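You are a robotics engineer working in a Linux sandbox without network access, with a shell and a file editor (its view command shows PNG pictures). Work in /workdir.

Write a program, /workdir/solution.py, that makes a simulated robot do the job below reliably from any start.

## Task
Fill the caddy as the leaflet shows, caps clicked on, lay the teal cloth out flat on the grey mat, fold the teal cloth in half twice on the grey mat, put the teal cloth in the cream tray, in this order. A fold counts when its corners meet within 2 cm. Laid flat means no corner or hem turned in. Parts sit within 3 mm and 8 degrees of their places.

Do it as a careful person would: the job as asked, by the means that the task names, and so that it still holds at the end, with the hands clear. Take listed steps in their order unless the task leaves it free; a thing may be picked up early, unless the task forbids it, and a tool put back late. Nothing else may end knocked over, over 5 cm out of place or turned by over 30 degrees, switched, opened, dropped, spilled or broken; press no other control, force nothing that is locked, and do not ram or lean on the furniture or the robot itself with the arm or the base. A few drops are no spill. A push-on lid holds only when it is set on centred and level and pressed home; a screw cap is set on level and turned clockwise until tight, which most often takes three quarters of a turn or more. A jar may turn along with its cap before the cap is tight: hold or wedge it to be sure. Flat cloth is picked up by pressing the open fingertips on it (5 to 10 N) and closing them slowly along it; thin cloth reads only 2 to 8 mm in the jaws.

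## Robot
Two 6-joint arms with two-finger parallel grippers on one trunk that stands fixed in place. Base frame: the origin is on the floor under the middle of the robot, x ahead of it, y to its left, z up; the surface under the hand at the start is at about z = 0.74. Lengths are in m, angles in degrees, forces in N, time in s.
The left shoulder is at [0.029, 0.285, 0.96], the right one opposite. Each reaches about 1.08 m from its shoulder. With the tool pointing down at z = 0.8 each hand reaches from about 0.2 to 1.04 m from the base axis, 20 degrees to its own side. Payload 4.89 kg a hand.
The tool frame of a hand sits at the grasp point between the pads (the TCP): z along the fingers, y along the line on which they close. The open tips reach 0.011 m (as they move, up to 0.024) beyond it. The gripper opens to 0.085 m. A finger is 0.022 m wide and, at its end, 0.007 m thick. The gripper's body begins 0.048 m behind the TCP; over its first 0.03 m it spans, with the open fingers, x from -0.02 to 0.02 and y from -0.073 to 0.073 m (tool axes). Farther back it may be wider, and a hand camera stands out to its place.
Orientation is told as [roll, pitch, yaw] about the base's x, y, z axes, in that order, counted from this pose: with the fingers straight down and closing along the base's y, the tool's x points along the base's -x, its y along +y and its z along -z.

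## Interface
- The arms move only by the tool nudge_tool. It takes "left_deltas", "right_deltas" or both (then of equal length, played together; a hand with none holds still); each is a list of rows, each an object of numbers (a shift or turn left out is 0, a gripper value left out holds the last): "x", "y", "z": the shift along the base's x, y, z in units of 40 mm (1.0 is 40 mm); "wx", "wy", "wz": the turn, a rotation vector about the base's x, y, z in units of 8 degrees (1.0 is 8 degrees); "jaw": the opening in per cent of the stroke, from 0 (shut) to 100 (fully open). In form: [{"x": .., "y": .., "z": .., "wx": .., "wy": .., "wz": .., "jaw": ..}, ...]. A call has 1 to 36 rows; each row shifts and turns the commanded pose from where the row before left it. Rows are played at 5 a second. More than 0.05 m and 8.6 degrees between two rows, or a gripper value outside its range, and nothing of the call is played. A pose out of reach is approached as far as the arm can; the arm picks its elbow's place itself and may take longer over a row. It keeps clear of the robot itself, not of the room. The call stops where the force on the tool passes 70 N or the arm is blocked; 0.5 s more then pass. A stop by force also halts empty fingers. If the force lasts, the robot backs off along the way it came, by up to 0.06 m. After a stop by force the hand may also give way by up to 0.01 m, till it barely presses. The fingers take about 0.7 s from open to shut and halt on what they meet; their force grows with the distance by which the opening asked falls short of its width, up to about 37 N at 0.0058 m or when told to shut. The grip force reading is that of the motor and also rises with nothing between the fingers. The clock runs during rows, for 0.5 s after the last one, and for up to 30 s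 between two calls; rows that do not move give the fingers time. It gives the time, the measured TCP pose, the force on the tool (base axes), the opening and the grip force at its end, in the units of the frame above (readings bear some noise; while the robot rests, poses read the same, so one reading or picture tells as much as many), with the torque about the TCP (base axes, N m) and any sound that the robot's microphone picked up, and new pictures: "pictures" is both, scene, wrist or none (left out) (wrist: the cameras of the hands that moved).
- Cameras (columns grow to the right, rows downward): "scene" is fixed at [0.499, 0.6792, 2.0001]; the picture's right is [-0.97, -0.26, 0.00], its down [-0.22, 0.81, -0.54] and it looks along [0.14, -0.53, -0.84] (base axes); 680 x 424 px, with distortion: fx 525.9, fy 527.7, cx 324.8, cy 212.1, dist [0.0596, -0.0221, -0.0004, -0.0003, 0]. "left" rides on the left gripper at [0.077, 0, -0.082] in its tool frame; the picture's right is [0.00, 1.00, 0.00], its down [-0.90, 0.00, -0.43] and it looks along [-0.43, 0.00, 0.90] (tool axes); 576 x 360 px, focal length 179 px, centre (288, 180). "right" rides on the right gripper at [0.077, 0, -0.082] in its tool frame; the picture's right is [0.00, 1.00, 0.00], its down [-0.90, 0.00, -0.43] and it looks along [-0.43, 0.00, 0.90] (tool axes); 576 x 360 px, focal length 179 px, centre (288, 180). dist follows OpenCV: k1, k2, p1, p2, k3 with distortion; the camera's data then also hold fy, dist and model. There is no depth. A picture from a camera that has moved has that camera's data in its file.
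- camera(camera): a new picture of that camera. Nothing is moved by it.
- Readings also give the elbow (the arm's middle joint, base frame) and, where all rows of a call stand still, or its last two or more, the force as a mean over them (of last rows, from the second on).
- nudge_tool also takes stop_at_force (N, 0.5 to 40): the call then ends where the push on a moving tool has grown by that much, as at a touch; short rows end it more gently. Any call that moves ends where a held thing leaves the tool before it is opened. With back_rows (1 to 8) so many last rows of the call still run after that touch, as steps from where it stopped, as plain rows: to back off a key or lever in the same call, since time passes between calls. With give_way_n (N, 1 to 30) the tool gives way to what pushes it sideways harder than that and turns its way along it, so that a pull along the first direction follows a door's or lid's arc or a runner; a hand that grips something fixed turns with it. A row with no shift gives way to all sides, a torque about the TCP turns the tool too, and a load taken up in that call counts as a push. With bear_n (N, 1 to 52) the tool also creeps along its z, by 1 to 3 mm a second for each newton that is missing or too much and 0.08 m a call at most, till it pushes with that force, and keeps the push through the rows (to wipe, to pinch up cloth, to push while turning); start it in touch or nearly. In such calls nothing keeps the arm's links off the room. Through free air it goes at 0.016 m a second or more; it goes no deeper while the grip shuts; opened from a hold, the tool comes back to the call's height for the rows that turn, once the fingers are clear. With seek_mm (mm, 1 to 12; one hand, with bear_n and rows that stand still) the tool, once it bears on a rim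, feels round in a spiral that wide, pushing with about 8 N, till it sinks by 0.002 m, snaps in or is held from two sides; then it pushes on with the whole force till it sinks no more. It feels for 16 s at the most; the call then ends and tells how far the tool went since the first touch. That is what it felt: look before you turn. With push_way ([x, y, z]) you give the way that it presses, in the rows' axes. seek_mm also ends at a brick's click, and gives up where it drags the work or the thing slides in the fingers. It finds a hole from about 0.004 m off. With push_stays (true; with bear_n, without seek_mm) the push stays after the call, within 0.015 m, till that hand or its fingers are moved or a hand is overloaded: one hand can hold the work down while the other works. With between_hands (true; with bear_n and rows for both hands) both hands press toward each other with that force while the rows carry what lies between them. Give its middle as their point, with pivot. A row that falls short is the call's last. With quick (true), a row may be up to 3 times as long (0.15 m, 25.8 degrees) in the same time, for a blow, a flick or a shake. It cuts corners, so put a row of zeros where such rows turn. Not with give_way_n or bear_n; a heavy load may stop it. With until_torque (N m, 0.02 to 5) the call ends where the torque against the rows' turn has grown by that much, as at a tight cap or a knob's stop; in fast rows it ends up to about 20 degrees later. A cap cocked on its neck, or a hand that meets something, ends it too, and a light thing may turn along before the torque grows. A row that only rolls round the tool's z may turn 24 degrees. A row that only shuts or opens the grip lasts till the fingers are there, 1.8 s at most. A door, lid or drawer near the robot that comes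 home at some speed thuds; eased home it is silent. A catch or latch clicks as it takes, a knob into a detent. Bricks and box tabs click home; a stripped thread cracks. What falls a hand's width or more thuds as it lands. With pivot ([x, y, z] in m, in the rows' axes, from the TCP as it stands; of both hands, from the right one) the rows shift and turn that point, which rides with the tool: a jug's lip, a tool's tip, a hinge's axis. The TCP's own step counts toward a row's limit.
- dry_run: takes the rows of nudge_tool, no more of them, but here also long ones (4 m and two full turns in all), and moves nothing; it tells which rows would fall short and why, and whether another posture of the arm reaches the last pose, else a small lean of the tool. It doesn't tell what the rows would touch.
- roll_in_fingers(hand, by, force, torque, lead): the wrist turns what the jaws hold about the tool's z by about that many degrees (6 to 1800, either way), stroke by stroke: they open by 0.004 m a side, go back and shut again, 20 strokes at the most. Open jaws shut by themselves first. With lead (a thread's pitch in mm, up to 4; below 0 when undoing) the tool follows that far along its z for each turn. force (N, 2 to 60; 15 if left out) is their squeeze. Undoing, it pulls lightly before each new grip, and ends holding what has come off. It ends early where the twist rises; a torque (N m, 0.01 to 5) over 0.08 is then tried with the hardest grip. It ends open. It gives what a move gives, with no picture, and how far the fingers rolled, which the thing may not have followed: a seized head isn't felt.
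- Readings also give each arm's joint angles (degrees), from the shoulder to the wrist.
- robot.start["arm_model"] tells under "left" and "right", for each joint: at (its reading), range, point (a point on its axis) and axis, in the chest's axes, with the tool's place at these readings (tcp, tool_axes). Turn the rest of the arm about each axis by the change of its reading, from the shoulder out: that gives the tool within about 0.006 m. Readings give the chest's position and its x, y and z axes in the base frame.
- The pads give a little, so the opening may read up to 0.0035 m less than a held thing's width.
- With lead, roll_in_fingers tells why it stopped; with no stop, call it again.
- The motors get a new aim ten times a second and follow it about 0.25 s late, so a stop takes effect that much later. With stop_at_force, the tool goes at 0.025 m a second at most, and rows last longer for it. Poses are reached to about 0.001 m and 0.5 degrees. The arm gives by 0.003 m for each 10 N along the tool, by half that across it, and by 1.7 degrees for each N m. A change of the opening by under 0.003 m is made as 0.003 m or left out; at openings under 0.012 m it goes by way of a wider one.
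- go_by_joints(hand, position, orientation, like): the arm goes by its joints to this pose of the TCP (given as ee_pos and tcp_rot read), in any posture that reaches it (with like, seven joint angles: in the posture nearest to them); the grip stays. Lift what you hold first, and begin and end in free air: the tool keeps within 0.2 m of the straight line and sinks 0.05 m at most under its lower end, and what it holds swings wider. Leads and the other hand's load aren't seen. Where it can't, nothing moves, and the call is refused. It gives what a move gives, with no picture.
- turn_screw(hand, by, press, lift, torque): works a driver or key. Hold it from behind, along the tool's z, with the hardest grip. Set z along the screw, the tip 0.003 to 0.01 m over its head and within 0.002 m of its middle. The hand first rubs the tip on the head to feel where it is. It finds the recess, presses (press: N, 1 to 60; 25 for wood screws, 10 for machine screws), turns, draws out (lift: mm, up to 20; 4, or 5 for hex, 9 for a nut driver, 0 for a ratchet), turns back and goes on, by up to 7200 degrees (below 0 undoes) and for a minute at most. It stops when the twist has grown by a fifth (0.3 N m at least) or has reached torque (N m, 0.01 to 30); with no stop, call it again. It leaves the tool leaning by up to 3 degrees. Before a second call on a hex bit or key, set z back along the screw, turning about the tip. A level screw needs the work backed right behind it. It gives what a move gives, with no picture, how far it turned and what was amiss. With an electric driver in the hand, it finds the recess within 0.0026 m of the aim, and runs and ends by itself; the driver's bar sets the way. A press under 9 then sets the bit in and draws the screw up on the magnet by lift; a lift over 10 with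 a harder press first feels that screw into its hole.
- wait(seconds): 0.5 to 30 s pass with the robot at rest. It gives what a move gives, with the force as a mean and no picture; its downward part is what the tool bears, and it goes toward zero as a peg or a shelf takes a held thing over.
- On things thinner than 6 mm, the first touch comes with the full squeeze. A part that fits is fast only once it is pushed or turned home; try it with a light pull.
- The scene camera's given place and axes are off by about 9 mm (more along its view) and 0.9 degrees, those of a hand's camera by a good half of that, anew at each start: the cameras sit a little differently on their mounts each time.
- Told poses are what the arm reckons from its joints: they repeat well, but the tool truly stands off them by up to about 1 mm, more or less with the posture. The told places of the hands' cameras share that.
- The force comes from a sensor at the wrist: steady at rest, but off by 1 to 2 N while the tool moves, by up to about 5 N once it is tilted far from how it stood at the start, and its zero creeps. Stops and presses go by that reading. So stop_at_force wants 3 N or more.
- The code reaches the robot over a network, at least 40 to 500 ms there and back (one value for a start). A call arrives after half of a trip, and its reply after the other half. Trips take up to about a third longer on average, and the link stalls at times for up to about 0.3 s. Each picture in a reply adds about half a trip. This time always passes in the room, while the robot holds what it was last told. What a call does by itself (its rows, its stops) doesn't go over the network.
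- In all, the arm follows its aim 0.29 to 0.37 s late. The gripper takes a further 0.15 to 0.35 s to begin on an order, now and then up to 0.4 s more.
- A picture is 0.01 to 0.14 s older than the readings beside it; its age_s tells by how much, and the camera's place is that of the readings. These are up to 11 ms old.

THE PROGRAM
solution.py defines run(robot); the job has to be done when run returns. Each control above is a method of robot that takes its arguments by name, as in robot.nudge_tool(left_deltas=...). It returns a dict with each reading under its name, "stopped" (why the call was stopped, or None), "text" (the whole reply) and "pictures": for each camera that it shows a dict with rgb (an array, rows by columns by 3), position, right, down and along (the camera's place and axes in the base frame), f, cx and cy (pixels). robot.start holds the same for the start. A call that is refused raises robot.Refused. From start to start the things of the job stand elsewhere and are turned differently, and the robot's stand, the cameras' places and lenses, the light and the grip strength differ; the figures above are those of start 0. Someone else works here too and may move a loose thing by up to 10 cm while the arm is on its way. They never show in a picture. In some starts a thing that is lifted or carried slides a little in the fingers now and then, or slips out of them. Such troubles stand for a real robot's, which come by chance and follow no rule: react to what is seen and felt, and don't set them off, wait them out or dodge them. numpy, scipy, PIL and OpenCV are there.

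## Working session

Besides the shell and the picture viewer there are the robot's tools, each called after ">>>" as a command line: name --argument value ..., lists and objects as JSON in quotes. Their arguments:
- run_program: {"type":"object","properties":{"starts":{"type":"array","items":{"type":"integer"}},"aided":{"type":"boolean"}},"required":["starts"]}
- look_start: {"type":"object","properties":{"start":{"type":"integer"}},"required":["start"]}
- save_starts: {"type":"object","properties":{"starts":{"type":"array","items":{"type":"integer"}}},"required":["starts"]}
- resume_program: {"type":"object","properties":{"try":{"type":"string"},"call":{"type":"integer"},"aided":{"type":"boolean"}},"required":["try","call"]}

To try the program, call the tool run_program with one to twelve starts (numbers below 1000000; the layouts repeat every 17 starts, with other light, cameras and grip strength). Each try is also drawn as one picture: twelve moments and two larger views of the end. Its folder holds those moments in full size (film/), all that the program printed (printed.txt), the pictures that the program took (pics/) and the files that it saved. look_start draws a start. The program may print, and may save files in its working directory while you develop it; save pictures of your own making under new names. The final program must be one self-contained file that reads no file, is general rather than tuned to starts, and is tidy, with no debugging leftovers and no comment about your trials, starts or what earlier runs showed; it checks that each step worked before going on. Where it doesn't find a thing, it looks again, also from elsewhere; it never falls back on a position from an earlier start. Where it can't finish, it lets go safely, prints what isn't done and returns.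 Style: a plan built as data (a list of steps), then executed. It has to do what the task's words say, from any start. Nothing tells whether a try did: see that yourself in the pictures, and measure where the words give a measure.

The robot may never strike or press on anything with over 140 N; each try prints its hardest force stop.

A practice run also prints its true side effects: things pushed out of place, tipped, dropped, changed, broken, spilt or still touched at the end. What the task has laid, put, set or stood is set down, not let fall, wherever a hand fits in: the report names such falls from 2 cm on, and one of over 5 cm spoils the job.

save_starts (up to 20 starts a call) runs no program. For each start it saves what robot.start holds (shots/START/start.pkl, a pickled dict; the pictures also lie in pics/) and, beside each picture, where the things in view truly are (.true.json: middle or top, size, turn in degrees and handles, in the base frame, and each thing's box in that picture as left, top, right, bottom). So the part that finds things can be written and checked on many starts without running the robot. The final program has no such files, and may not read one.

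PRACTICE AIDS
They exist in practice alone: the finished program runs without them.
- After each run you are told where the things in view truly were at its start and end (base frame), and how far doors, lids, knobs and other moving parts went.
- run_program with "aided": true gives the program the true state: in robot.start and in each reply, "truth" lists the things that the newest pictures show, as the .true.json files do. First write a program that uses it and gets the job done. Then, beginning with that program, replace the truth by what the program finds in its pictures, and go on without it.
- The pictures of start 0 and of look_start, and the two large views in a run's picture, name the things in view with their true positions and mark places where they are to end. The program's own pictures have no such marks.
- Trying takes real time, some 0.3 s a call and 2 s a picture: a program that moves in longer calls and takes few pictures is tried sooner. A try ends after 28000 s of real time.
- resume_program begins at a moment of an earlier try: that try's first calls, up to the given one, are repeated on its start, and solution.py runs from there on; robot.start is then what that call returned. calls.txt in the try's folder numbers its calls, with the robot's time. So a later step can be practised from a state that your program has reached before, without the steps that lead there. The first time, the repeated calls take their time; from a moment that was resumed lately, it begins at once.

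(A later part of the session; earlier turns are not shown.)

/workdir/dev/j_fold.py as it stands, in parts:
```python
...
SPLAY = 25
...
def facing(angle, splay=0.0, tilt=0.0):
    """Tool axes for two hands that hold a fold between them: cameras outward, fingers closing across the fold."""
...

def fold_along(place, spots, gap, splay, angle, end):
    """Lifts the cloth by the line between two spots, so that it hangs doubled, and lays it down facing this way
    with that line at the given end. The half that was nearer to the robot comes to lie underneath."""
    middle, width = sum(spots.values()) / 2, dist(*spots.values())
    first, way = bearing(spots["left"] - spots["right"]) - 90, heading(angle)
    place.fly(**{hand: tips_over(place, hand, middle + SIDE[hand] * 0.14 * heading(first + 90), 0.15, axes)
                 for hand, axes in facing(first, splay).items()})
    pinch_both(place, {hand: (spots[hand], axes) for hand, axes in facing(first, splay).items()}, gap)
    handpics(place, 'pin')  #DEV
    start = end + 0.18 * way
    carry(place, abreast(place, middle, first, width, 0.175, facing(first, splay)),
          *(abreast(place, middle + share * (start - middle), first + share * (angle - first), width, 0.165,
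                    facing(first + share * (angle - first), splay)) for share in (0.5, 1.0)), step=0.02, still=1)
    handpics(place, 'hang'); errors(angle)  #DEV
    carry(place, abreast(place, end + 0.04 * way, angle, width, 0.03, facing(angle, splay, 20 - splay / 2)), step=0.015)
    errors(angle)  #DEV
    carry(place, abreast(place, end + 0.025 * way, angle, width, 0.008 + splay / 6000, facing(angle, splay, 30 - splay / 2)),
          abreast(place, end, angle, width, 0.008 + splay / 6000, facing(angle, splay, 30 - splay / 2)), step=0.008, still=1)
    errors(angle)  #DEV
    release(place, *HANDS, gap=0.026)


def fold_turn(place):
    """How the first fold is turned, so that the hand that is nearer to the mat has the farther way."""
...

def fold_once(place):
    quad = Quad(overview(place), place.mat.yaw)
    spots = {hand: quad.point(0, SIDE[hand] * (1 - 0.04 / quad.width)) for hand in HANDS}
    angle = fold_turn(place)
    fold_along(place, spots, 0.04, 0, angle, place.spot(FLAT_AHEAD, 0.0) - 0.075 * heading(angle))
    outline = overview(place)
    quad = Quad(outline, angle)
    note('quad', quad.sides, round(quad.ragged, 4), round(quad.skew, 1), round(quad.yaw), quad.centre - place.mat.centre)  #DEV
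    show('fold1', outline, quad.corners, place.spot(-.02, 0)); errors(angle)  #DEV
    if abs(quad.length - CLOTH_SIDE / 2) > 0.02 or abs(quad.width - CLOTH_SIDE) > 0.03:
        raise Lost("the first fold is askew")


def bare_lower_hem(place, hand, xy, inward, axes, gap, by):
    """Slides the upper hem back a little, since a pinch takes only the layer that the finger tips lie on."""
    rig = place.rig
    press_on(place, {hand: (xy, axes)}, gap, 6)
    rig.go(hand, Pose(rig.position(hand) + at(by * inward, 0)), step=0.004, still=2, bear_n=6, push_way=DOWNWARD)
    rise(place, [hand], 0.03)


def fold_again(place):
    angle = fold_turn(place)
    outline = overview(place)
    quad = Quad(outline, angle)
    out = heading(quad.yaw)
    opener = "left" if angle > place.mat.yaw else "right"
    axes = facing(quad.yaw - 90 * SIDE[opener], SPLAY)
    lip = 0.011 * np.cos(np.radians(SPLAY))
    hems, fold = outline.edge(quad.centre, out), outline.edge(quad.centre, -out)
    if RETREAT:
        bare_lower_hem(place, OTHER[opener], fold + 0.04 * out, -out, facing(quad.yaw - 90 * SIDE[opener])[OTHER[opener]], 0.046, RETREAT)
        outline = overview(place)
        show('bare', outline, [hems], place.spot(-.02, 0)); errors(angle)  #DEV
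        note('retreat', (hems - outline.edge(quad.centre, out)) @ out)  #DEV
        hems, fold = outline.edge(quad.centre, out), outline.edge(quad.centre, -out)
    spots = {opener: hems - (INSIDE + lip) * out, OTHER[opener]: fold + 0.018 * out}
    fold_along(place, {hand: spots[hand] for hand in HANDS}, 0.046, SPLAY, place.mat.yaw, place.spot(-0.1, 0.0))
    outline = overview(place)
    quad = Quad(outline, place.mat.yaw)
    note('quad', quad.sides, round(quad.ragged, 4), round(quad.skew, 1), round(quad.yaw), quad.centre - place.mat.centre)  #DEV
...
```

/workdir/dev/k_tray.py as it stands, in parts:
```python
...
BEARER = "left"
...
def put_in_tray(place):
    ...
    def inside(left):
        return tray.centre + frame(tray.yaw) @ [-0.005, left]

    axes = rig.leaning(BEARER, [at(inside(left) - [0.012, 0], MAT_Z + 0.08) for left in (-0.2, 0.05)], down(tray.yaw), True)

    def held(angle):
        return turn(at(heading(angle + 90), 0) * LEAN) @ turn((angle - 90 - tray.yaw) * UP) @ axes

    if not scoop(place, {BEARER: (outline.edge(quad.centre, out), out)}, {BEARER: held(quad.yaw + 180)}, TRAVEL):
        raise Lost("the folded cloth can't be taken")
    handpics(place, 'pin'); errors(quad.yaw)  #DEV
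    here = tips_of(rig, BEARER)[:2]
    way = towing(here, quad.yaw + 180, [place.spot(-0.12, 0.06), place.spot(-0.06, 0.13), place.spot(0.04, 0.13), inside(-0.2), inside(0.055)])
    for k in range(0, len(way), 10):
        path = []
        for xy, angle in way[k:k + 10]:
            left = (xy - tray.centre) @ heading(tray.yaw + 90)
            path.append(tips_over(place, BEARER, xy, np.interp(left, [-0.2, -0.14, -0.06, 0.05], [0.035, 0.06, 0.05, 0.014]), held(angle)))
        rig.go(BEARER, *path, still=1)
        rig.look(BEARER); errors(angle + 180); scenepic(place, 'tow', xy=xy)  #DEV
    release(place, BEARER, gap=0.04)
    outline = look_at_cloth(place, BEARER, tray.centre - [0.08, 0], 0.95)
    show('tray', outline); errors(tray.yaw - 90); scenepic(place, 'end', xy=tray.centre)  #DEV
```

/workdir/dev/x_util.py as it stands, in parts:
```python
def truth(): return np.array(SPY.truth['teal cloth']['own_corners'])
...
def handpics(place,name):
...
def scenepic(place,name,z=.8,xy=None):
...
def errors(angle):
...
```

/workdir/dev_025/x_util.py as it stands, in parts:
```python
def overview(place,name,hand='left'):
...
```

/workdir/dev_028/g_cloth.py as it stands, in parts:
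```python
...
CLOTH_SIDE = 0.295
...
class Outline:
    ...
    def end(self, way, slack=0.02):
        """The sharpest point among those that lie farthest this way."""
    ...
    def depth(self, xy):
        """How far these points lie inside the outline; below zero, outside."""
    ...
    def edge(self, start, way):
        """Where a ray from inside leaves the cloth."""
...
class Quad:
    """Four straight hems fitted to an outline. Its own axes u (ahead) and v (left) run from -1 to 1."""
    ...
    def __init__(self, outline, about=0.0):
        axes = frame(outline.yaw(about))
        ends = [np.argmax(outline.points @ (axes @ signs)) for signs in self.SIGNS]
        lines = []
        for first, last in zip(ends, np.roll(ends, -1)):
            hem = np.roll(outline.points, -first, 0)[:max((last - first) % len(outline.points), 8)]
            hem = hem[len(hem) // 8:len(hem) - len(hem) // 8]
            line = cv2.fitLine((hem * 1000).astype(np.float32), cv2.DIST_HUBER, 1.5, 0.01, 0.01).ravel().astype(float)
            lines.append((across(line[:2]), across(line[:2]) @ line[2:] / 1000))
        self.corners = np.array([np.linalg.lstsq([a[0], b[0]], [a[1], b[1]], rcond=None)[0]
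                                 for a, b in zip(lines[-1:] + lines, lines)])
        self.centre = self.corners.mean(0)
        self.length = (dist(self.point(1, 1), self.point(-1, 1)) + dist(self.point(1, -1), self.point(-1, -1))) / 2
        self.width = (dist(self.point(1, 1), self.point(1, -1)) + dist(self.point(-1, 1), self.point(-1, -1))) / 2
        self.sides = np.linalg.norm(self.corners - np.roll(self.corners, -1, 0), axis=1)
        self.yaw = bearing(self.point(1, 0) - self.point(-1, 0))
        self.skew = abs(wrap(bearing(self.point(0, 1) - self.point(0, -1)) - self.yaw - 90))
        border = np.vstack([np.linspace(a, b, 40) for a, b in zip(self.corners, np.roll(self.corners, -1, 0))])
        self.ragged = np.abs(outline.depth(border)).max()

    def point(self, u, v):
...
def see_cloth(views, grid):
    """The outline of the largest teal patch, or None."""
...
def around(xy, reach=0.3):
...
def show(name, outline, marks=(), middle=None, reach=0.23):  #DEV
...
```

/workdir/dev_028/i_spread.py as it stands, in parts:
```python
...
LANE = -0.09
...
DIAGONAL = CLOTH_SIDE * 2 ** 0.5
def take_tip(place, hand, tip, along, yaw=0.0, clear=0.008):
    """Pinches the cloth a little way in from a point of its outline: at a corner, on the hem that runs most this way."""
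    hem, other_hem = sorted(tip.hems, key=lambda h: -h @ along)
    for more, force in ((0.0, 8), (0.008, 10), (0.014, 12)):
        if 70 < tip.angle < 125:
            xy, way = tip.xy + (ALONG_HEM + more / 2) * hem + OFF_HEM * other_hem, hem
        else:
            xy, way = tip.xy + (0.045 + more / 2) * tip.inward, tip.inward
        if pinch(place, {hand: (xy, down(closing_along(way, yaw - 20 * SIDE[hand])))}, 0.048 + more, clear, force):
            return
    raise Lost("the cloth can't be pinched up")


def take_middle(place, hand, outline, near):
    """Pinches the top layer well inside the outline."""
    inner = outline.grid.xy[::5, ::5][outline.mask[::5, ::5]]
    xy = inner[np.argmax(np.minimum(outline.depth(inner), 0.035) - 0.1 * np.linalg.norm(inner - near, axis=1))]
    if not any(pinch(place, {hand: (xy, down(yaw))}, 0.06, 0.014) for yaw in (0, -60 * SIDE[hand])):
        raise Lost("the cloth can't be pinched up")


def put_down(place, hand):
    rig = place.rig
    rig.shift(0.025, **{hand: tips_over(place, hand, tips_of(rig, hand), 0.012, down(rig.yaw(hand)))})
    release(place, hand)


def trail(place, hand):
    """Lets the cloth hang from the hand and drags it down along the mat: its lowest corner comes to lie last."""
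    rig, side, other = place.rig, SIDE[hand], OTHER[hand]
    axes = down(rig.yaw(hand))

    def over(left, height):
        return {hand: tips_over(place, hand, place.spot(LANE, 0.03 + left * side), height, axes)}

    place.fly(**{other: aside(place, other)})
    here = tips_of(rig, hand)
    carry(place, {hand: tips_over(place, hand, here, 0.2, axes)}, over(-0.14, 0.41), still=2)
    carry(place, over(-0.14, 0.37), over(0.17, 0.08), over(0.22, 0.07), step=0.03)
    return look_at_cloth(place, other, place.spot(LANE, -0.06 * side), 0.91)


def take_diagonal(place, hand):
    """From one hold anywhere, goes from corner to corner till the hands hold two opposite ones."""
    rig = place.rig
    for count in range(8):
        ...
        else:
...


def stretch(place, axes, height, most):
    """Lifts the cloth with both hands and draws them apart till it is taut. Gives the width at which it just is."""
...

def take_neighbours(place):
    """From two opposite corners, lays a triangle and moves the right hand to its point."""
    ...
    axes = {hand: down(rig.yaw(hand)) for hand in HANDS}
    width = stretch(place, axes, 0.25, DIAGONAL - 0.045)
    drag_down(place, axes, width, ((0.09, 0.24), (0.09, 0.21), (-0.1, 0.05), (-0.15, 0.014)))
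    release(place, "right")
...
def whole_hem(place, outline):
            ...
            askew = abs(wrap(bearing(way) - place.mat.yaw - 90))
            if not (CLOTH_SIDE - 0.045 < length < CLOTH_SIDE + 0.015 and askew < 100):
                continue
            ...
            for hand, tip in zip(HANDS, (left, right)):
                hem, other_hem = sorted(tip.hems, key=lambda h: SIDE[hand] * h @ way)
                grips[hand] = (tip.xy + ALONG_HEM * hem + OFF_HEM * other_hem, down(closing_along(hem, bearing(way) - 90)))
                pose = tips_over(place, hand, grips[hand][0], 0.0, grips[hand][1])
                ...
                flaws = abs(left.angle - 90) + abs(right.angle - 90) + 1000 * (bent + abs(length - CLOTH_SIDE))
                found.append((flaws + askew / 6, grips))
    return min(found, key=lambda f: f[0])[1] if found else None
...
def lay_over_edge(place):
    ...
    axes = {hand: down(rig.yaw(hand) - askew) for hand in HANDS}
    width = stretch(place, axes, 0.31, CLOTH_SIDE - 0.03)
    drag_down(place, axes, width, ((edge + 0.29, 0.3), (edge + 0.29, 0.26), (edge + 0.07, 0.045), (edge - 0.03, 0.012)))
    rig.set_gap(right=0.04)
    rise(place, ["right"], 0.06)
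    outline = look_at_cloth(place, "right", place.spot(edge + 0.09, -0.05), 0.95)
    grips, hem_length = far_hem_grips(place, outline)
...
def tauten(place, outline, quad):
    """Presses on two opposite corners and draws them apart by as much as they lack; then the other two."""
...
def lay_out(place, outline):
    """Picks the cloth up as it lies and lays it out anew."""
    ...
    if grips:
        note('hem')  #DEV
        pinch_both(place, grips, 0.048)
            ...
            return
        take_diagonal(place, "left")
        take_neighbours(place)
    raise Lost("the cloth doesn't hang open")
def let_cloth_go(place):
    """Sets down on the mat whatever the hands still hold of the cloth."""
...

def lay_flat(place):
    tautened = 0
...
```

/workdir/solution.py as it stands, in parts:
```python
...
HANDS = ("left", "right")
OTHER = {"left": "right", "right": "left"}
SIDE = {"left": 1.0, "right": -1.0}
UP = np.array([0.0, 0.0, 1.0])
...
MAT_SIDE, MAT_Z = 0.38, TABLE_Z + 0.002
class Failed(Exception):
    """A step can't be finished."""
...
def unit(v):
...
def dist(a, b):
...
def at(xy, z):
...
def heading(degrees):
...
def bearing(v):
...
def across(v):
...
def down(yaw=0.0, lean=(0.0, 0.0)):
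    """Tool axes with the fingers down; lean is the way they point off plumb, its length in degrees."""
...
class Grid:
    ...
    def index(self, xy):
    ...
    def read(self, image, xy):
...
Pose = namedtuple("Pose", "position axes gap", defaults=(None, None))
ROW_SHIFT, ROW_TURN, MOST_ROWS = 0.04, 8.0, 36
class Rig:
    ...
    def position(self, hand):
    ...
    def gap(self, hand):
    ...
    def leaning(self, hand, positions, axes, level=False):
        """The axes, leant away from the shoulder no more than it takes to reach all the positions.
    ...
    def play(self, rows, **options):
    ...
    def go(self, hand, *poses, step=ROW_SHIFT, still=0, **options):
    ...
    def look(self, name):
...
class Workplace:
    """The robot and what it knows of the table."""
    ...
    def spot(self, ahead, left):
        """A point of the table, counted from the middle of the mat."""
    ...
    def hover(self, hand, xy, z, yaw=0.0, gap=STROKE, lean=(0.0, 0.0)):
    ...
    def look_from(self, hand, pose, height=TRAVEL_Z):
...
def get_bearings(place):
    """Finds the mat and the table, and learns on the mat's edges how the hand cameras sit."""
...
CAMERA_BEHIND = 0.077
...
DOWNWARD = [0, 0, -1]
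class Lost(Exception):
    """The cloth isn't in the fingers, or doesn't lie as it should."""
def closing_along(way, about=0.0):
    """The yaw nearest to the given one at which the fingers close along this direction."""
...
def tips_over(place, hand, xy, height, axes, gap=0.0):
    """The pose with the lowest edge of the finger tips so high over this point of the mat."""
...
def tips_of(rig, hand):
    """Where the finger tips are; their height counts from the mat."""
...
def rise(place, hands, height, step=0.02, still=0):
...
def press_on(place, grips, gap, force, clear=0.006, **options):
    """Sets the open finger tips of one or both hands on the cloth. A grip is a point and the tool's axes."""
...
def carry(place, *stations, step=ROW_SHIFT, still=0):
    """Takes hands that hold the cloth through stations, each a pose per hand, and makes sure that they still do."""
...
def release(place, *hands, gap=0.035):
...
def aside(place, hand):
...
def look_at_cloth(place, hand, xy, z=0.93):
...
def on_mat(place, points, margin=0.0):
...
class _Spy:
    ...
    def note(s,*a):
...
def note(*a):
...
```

View /workdir/v/a.png

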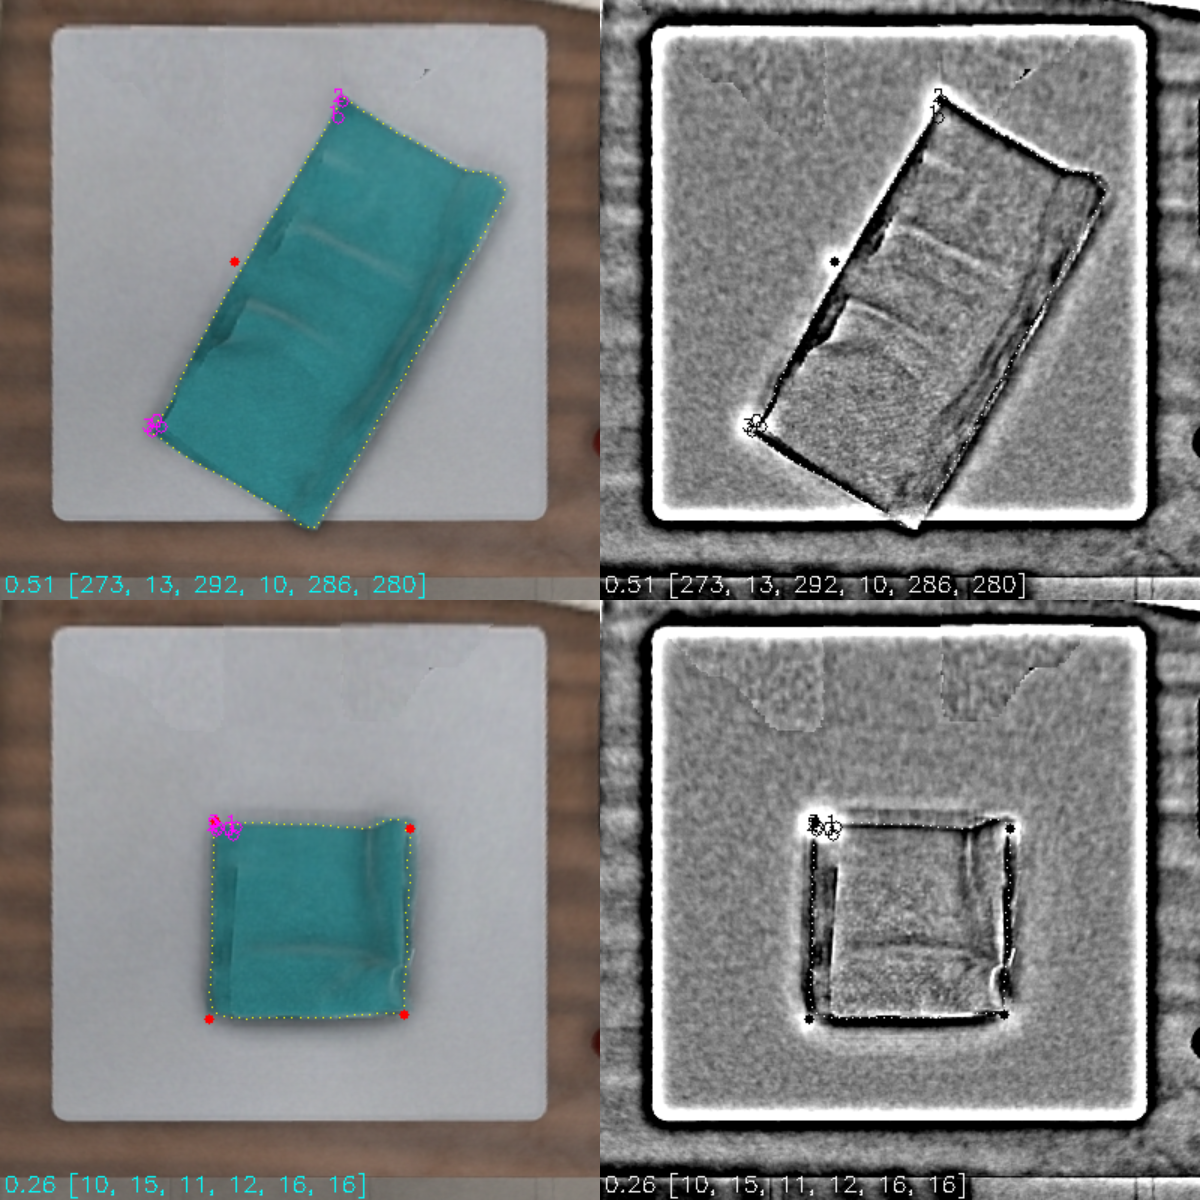

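```bash
cd /workdir && cp -r dev dev_036 && python3 - <<'E'
s=open('dev/i_spread.py').read()
a=s.index('def take_middle'); b=s.index('def put_down')
s=s[:a]+s[b:]
a=s.index('def trail'); b=s.index('def stretch')
s=s[:a]+'''def shake(place, hands, way):
    """Shakes what hangs from the hands, so that it falls open."""
    rows = [dict(zip("xyz", (share * np.asarray(way) / ROW_SHIFT).tolist())) for share in (0.5, -1, 1, -1, 1, -1, 0.5)]
    place.rig.play({hand: rows + [{}] * 8 for hand in hands}, quick=True)


def trail(place, hand):
    """Lets the cloth hang from the hand and drags it down along the mat: its lowest corner comes to lie last."""
    rig, side, other = place.rig, SIDE[hand], OTHER[hand]
    axes = down(rig.yaw(hand))

    def over(left, height):
        return {hand: tips_over(place, hand, place.spot(LANE, 0.03 + left * side), height, axes)}

    place.fly(**{other: aside(place, other)})
    here = tips_of(rig, hand)
    carry(place, {hand: tips_over(place, hand, here, max(here[2], 0.2), axes)}, over(-0.1, 0.42), still=2)
    hang(place, 'before')  #DEV
    shake(place, [hand], [0, 0, -0.1]); hang(place, 'z')  #DEV
    shake(place, [hand], [0, 0.1, 0])
    hang(place, 'y')  #DEV
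    carry(place, over(-0.14, 0.37), over(0.17, 0.08), over(0.22, 0.07), step=0.03)
    return look_at_cloth(place, other, place.spot(LANE, -0.06 * side), 0.91)


def take_diagonal(place, hand):
    """From one hold anywhere, goes from corner to corner till the hands hold two opposite ones. Gives their distance."""
    rig = place.rig
    for count in range(8):
        outline, other = trail(place, hand), OTHER[hand]
        tip = outline.end(-SIDE[hand] * heading(place.mat.yaw + 90))
        length = dist(at(tip.xy, 0), tips_of(rig, hand))
        note('trail', round(length, 3), round(tip.angle), held(place))  #DEV
        show('trail', outline, [tip.xy], place.spot(LANE, 0.03))  #DEV
        if length < 0.275:
            put_down(place, hand)
            place.fly(**{hand: aside(place, hand)})
        take_tip(place, other, tip, (-1) ** count * heading(place.mat.yaw))
        if length >= 0.275:
            width = stretch(place, {each: down(rig.yaw(each)) for each in HANDS}, 0.25, DIAGONAL - 0.045)
            if width > 0.28:
                return width
            release(place, hand, gap=0.06)
        hand = other
    raise Lost("the cloth doesn't hang out to its length")


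'''+s[b:]
s=s.replace('''def take_neighbours(place):''','''def take_neighbours(place, width):''').replace('''    width = stretch(place, axes, 0.25, DIAGONAL - 0.045)
    drag_down''','''    shake(place, HANDS, [0.06, 0, 0])
    drag_down''')
s=s.replace('''        take_diagonal(place, hand)
        take_neighbours(place)''','''        take_neighbours(place, take_diagonal(place, hand))''').replace('''        take_diagonal(place, "left")
        take_neighbours(place)''','''        take_neighbours(place, take_diagonal(place, "left"))''')
s=s.replace('''    width = stretch(place, axes, 0.31, CLOTH_SIDE - 0.03)
''','''    width = stretch(place, axes, 0.31, CLOTH_SIDE - 0.03)
    hang(place, 'two')  #DEV
    shake(place, HANDS, [0.07, 0, 0])
    hang(place, 'twox')  #DEV
''')
s=s.replace("sorted(tip.hems, key=lambda h: SIDE[hand] * h @ way)","sorted(tip.hems, key=lambda h: -SIDE[hand] * h @ way)")
s=s.replace("CLOTH_SIDE - 0.045 < length","CLOTH_SIDE - 0.03 < length")
s=s.replace("down(closing_along(hem, bearing(way) - 90)))","\n                               down(closing_along(hem, np.clip(bearing(way) - 90 - 90 * SIDE[hand], -70, 70))))").replace("other_hem, \n","other_hem,\n")
s=s.replace("found.append((flaws + askew / 6, grips))","flap_ahead = (outline.centre - left.xy) @ across(way) > 0\n                found.append((flaws + askew / 9 + 15 * flap_ahead, grips))")
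s=s.replace("        note('hem')  #DEV","        show('hem', outline, [g[0] for g in grips.values()], place.spot(-.02, 0)); note('hem', [bearing(g[1][:, 1]) - 90 for g in grips.values()])  #DEV")
a=s.index('def lay_flat')
s=s[:a]+'''def stroke_out(place, quad, u, v):
    """Holds the opposite corner down and strokes a turned-up corner outward."""
    rig, hand = place.rig, "left" if v > 0 else "right"
    corner, opposite = quad.point(u, v), quad.point(-u, -v)
    way = unit(corner - opposite)
    place.fly(**{hand: place.hover(hand, corner, 0.88)})
    press_on(place, {OTHER[hand]: (opposite + 0.09 * way, down(closing_along(across(way))))}, 0.05, 16, push_stays=True)
    axes = rig.leaning(hand, [at(corner + 0.025 * way, z) for z in (0.77, 0.82)], down(closing_along(way)), True)
    start = 0.045 - 1.5 * quad.lacks[Quad.SIGNS.index((u, v))] * -1
    press_on(place, {hand: (corner - start * way, axes)}, 0.024, 2)
    rig.go(hand, Pose(rig.position(hand) + at((start + 0.02) * way, 0)), step=0.004, bear_n=2, push_way=DOWNWARD)
    rise(place, [hand], 0.06)
    rise(place, [OTHER[hand]], 0.06)


def lay_flat(place):
    """Gives the four hems of the cloth once it lies flat on the mat."""
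    tautened = stroked = laid = 0
    for _ in range(24):
        outline = overview(place)
        quad = Quad(outline, place.mat.yaw)
        note('quad', quad.sides, round(quad.ragged, 4), quad.lacks, round(quad.skew, 1), round(quad.yaw), quad.centre - place.mat.centre)  #DEV
        show('laid', outline, quad.corners, place.spot(-.02, 0))  #DEV
        short, lenience = CLOTH_SIDE - quad.sides.min(), 0.002 * min(laid, 3)
        square = short < 0.012 + lenience and quad.ragged < 0.008 + lenience and on_mat(place, outline.points, 0.003)
        if tautened and square and quad.lacks.max() < 0.01 + lenience:
            return quad
        try:
            if short < 0.035 and quad.ragged < 0.02 and tautened < 1 + (not square) and on_mat(place, outline.points, 0.02):
                note('TAUTEN')  #DEV
                tauten(place, outline, quad)
                tautened += 1
            elif square and stroked < 3 and quad.lacks.max() < 0.045:
                note('STROKE', Quad.SIGNS[np.argmax(quad.lacks)])  #DEV
                stroke_out(place, quad, *Quad.SIGNS[np.argmax(quad.lacks)])
                stroked += 1
            else:
                tautened, stroked, laid = 0, 0, laid + 1
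                lay_out(place, outline)
        except Lost as trouble:
            note('LOST', trouble)  #DEV
            let_cloth_go(place)
    raise Failed("the cloth doesn't come to lie flat")


'''
s=s.replace("0.045 - 1.5 * quad.lacks[Quad.SIGNS.index((u, v))] * -1","0.035 + 2 * quad.lacks[Quad.SIGNS.index((u, v))]")
open('dev/i_spread.py','w').write(s)

s=open('dev/g_cloth.py').read()
s=s.replace('''        border = np.vstack([np.linspace(a, b, 40) for a, b in zip(self.corners, np.roll(self.corners, -1, 0))])
        self.ragged = np.abs(outline.depth(border)).max()
''','''        border = np.vstack([np.linspace(a, b, 40)[7:-7] for a, b in zip(self.corners, np.roll(self.corners, -1, 0))])
        self.ragged = np.abs(outline.depth(border)).max()
        self.lacks = -outline.depth(self.corners)
''')
open('dev/g_cloth.py','w').write(s)

s=open('dev/j_fold.py').read()
s=s.replace("def fold_along(place, spots, gap, splay, angle, end):","def fold_along(place, spots, gap, splay, angle, end, drag):")
s=s.replace("start = end + 0.18 * way","start = end + (0.14 + drag) * way").replace("end + 0.04 * way, angle, width, 0.03","end + drag * way, angle, width, 0.03").replace("end + 0.025 * way","end + (drag - 0.015) * way")
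s=s.replace("    handpics(place, 'hang'); errors(angle)  #DEV","    handpics(place, 'hang'); errors(angle)  #DEV").replace("    errors(angle)  #DEV\n","")
a=s.index('def fold_once')
s=s[:a]+'''def fold_once(place):
    flat = Quad(overview(place), place.mat.yaw)
    spots = {hand: flat.point(0, SIDE[hand] * (1 - 0.04 / flat.width)) for hand in HANDS}
    angle = fold_turn(place)
    fold_along(place, spots, 0.04, 0, angle, place.spot(-0.005, 0.0) - 0.075 * heading(angle), 0.03)
    outline = overview(place)
    quad = Quad(outline, angle)
    note('quad', quad.sides, round(quad.ragged, 4), quad.lacks, round(quad.skew, 1), round(quad.yaw), quad.centre - place.mat.centre, flat.length, flat.width)  #DEV
    show('fold1', outline, quad.corners, place.spot(-.02, 0)); errors(angle)  #DEV
    if abs(quad.length - CLOTH_SIDE / 2) > 0.02 or abs(quad.width - CLOTH_SIDE) > 0.03:
        raise Lost("the first fold is askew")


def strip_edges(place, hand, quad):
    """The middles of the open edge and of the fold of the doubled cloth, seen from right over the open edge."""
    out, xy = heading(quad.yaw), quad.point(1, 0)
    yaw = closing_along(out)
    view = place.look_from(hand, place.hover(hand, xy + CAMERA_BEHIND * heading(yaw), 0.9, yaw), 0.88)
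    outline = see_cloth([view], around(quad.centre))
    if outline is None or outline.depth(quad.centre)[0] < 0.03:
        raise Lost("the cloth isn't where it was laid")
    show('bare', outline, [], place.spot(-.02, 0)); errors(quad.yaw)  #DEV
    reach = np.mean([(outline.edge(quad.point(0, v), out) - quad.centre) @ out for v in np.linspace(-0.2, 0.2, 7)])
    return quad.centre + reach * out


def bare_lower_hem(place, quad, opener):
    """Slides the upper layer back till a little of the lower hem shows, since a pinch takes only the layer that the
    finger tips lie on. Gives the middle of that hem, and of the fold."""
    rig, hand, out = place.rig, OTHER[opener], heading(quad.yaw)
    place.fly(**{hand: aside(place, hand)})
    hem, fold, bared = strip_edges(place, opener, quad), quad.point(-1, 0), 0.0
    for _ in range(4):
        pull = 0.01 - bared
        place.fly(**{opener: aside(place, opener)})
        press_on(place, {hand: (fold + 0.045 * out, facing(quad.yaw - 90 * SIDE[opener])[hand])}, 0.046, 6)
        rig.go(hand, Pose(rig.position(hand) - at(pull * out, 0)), step=0.004, still=2, bear_n=6, push_way=DOWNWARD)
        rise(place, [hand], 0.03)
        place.fly(**{hand: aside(place, hand)})
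        before, hem = hem, strip_edges(place, opener, quad)
        bared, fold = max(0.0, bared + 0.9 * pull - (before - hem) @ out), fold - pull / 2 * out
        note('bared', round(pull, 4), round((before - hem) @ out, 4), round(bared, 4))  #DEV
        if bared > 0.005:
            return hem, fold
    raise Lost("the layers don't slide on each other")


def fold_again(place):
    angle = fold_turn(place)
    quad = Quad(overview(place), angle)
    out = heading(quad.yaw)
    opener = "left" if angle > place.mat.yaw else "right"
    hem, fold = bare_lower_hem(place, quad, opener)
    spots = {opener: hem - (0.003 + 0.011 * np.cos(np.radians(SPLAY))) * out, OTHER[opener]: fold + 0.018 * out}
    fold_along(place, {hand: spots[hand] for hand in HANDS}, 0.046, SPLAY, place.mat.yaw, place.spot(-0.1, 0.0), 0.04)
    outline = overview(place)
    quad = Quad(outline, place.mat.yaw)
    note('quad', quad.sides, round(quad.ragged, 4), quad.lacks, round(quad.skew, 1), round(quad.yaw), quad.centre - place.mat.centre)  #DEV
    show('fold2', outline, quad.corners, place.spot(-.02, 0)); errors(place.mat.yaw)  #DEV
    if np.abs(quad.sides - CLOTH_SIDE / 2).max() > 0.025:
        raise Lost("the second fold is askew")


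'''
open('dev/j_fold.py','w').write(s)

s=open('dev/k_tray.py').read()
s=s.replace("* LEAN)","* 2)").replace(", TRAVEL):",", 0.036):").replace("        rig.look(BEARER); errors(angle + 180); scenepic(place, 'tow', xy=xy)  #DEV\n","")
open('dev/k_tray.py','w').write(s)
E
cat >> dev/x_util.py <<'E'
def hang(place,name):
    place.rig.look('scene'); c=truth()-MAT_Z*UP; hs=[h for h in HANDS if place.rig.gap(h)<.012]
    note('hang',name,np.round(1000*(tips_of(place.rig,hs[0])[2]-c[:,2])).astype(int) if hs else None,[int(1000*dist(c[i],c[j])) for i,j in ((0,1),(1,2),(2,3),(3,0),(0,2),(1,3))])
class TimeUp(Exception): pass
def limit(place,seconds):
    fly=place.fly
    def capped(*a,**k):
        if place.rig.reply['time']>seconds: raise TimeUp()
        return fly(*a,**k)
    place.fly=capped
E
cat > dev/x_s2.py <<'E'
def run(robot):
    global CLOTHLOG
    CLOTHLOG=False
    place=Workplace(robot); rig=place.rig
    get_bearings(place); limit(place,800)
    try:
        for step in (lay_flat,fold_once,fold_again,put_in_tray):
            step(place); note('DONE',step.__name__,rig.reply['time'])
    except (TimeUp,Lost) as e: note('END',repr(e))
E
./mk.sh dev/x_util.py dev/x_s2.py; grep -n "def whole_hem" -A26 solution.py
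```

```text
1375:def whole_hem(place, outline):
1376-    """Grips near two corners that a whole hem joins, for both hands to reach; None if there are none."""
1377-    corners, found = [tip for tip in outline.corners() if 65 < tip.angle < 115], []
1378-    for left in corners:
1379-        for right in corners:
1380-            way, length = unit(left.xy - right.xy), dist(left.xy, right.xy)
1381-            askew = abs(wrap(bearing(way) - place.mat.yaw - 90))
1382-            if not (CLOTH_SIDE - 0.03 < length < CLOTH_SIDE + 0.015 and askew < 100):
1383-                continue
1384-            grips, bent = {}, np.abs(outline.depth(np.linspace(left.xy, right.xy, 30))).max()
1385-            for hand, tip in zip(HANDS, (left, right)):
1386-                hem, other_hem = sorted(tip.hems, key=lambda h: -SIDE[hand] * h @ way)
1387-                grips[hand] = (tip.xy + ALONG_HEM * hem + OFF_HEM * other_hem,
1388-                               down(closing_along(hem, np.clip(bearing(way) - 90 - 90 * SIDE[hand], -70, 70))))
1389-                pose = tips_over(place, hand, grips[hand][0], 0.0, grips[hand][1])
1390-                if pose.axes[2, 2] > -0.85 or abs(pose.axes[2, 1]) > 0.05 or not place.table.covers(tip.xy, -0.005):
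1391-                    bent = np.inf
1392-            if bent < 0.025:
1393-                flaws = abs(left.angle - 90) + abs(right.angle - 90) + 1000 * (bent + abs(length - CLOTH_SIDE))
1394-                flap_ahead = (outline.centre - left.xy) @ across(way) > 0
1395-                found.append((flaws + askew / 9 + 15 * flap_ahead, grips))
1396-    return min(found, key=lambda f: f[0])[1] if found else None
1397-
1398-
1399-def pinch_both(place, grips, gap):
1400-    for more in (0.0, 0.008, 0.016):
1401-        holding = pinch(place, grips, gap + more, force=PINCH_FORCE + 250 * more)
```

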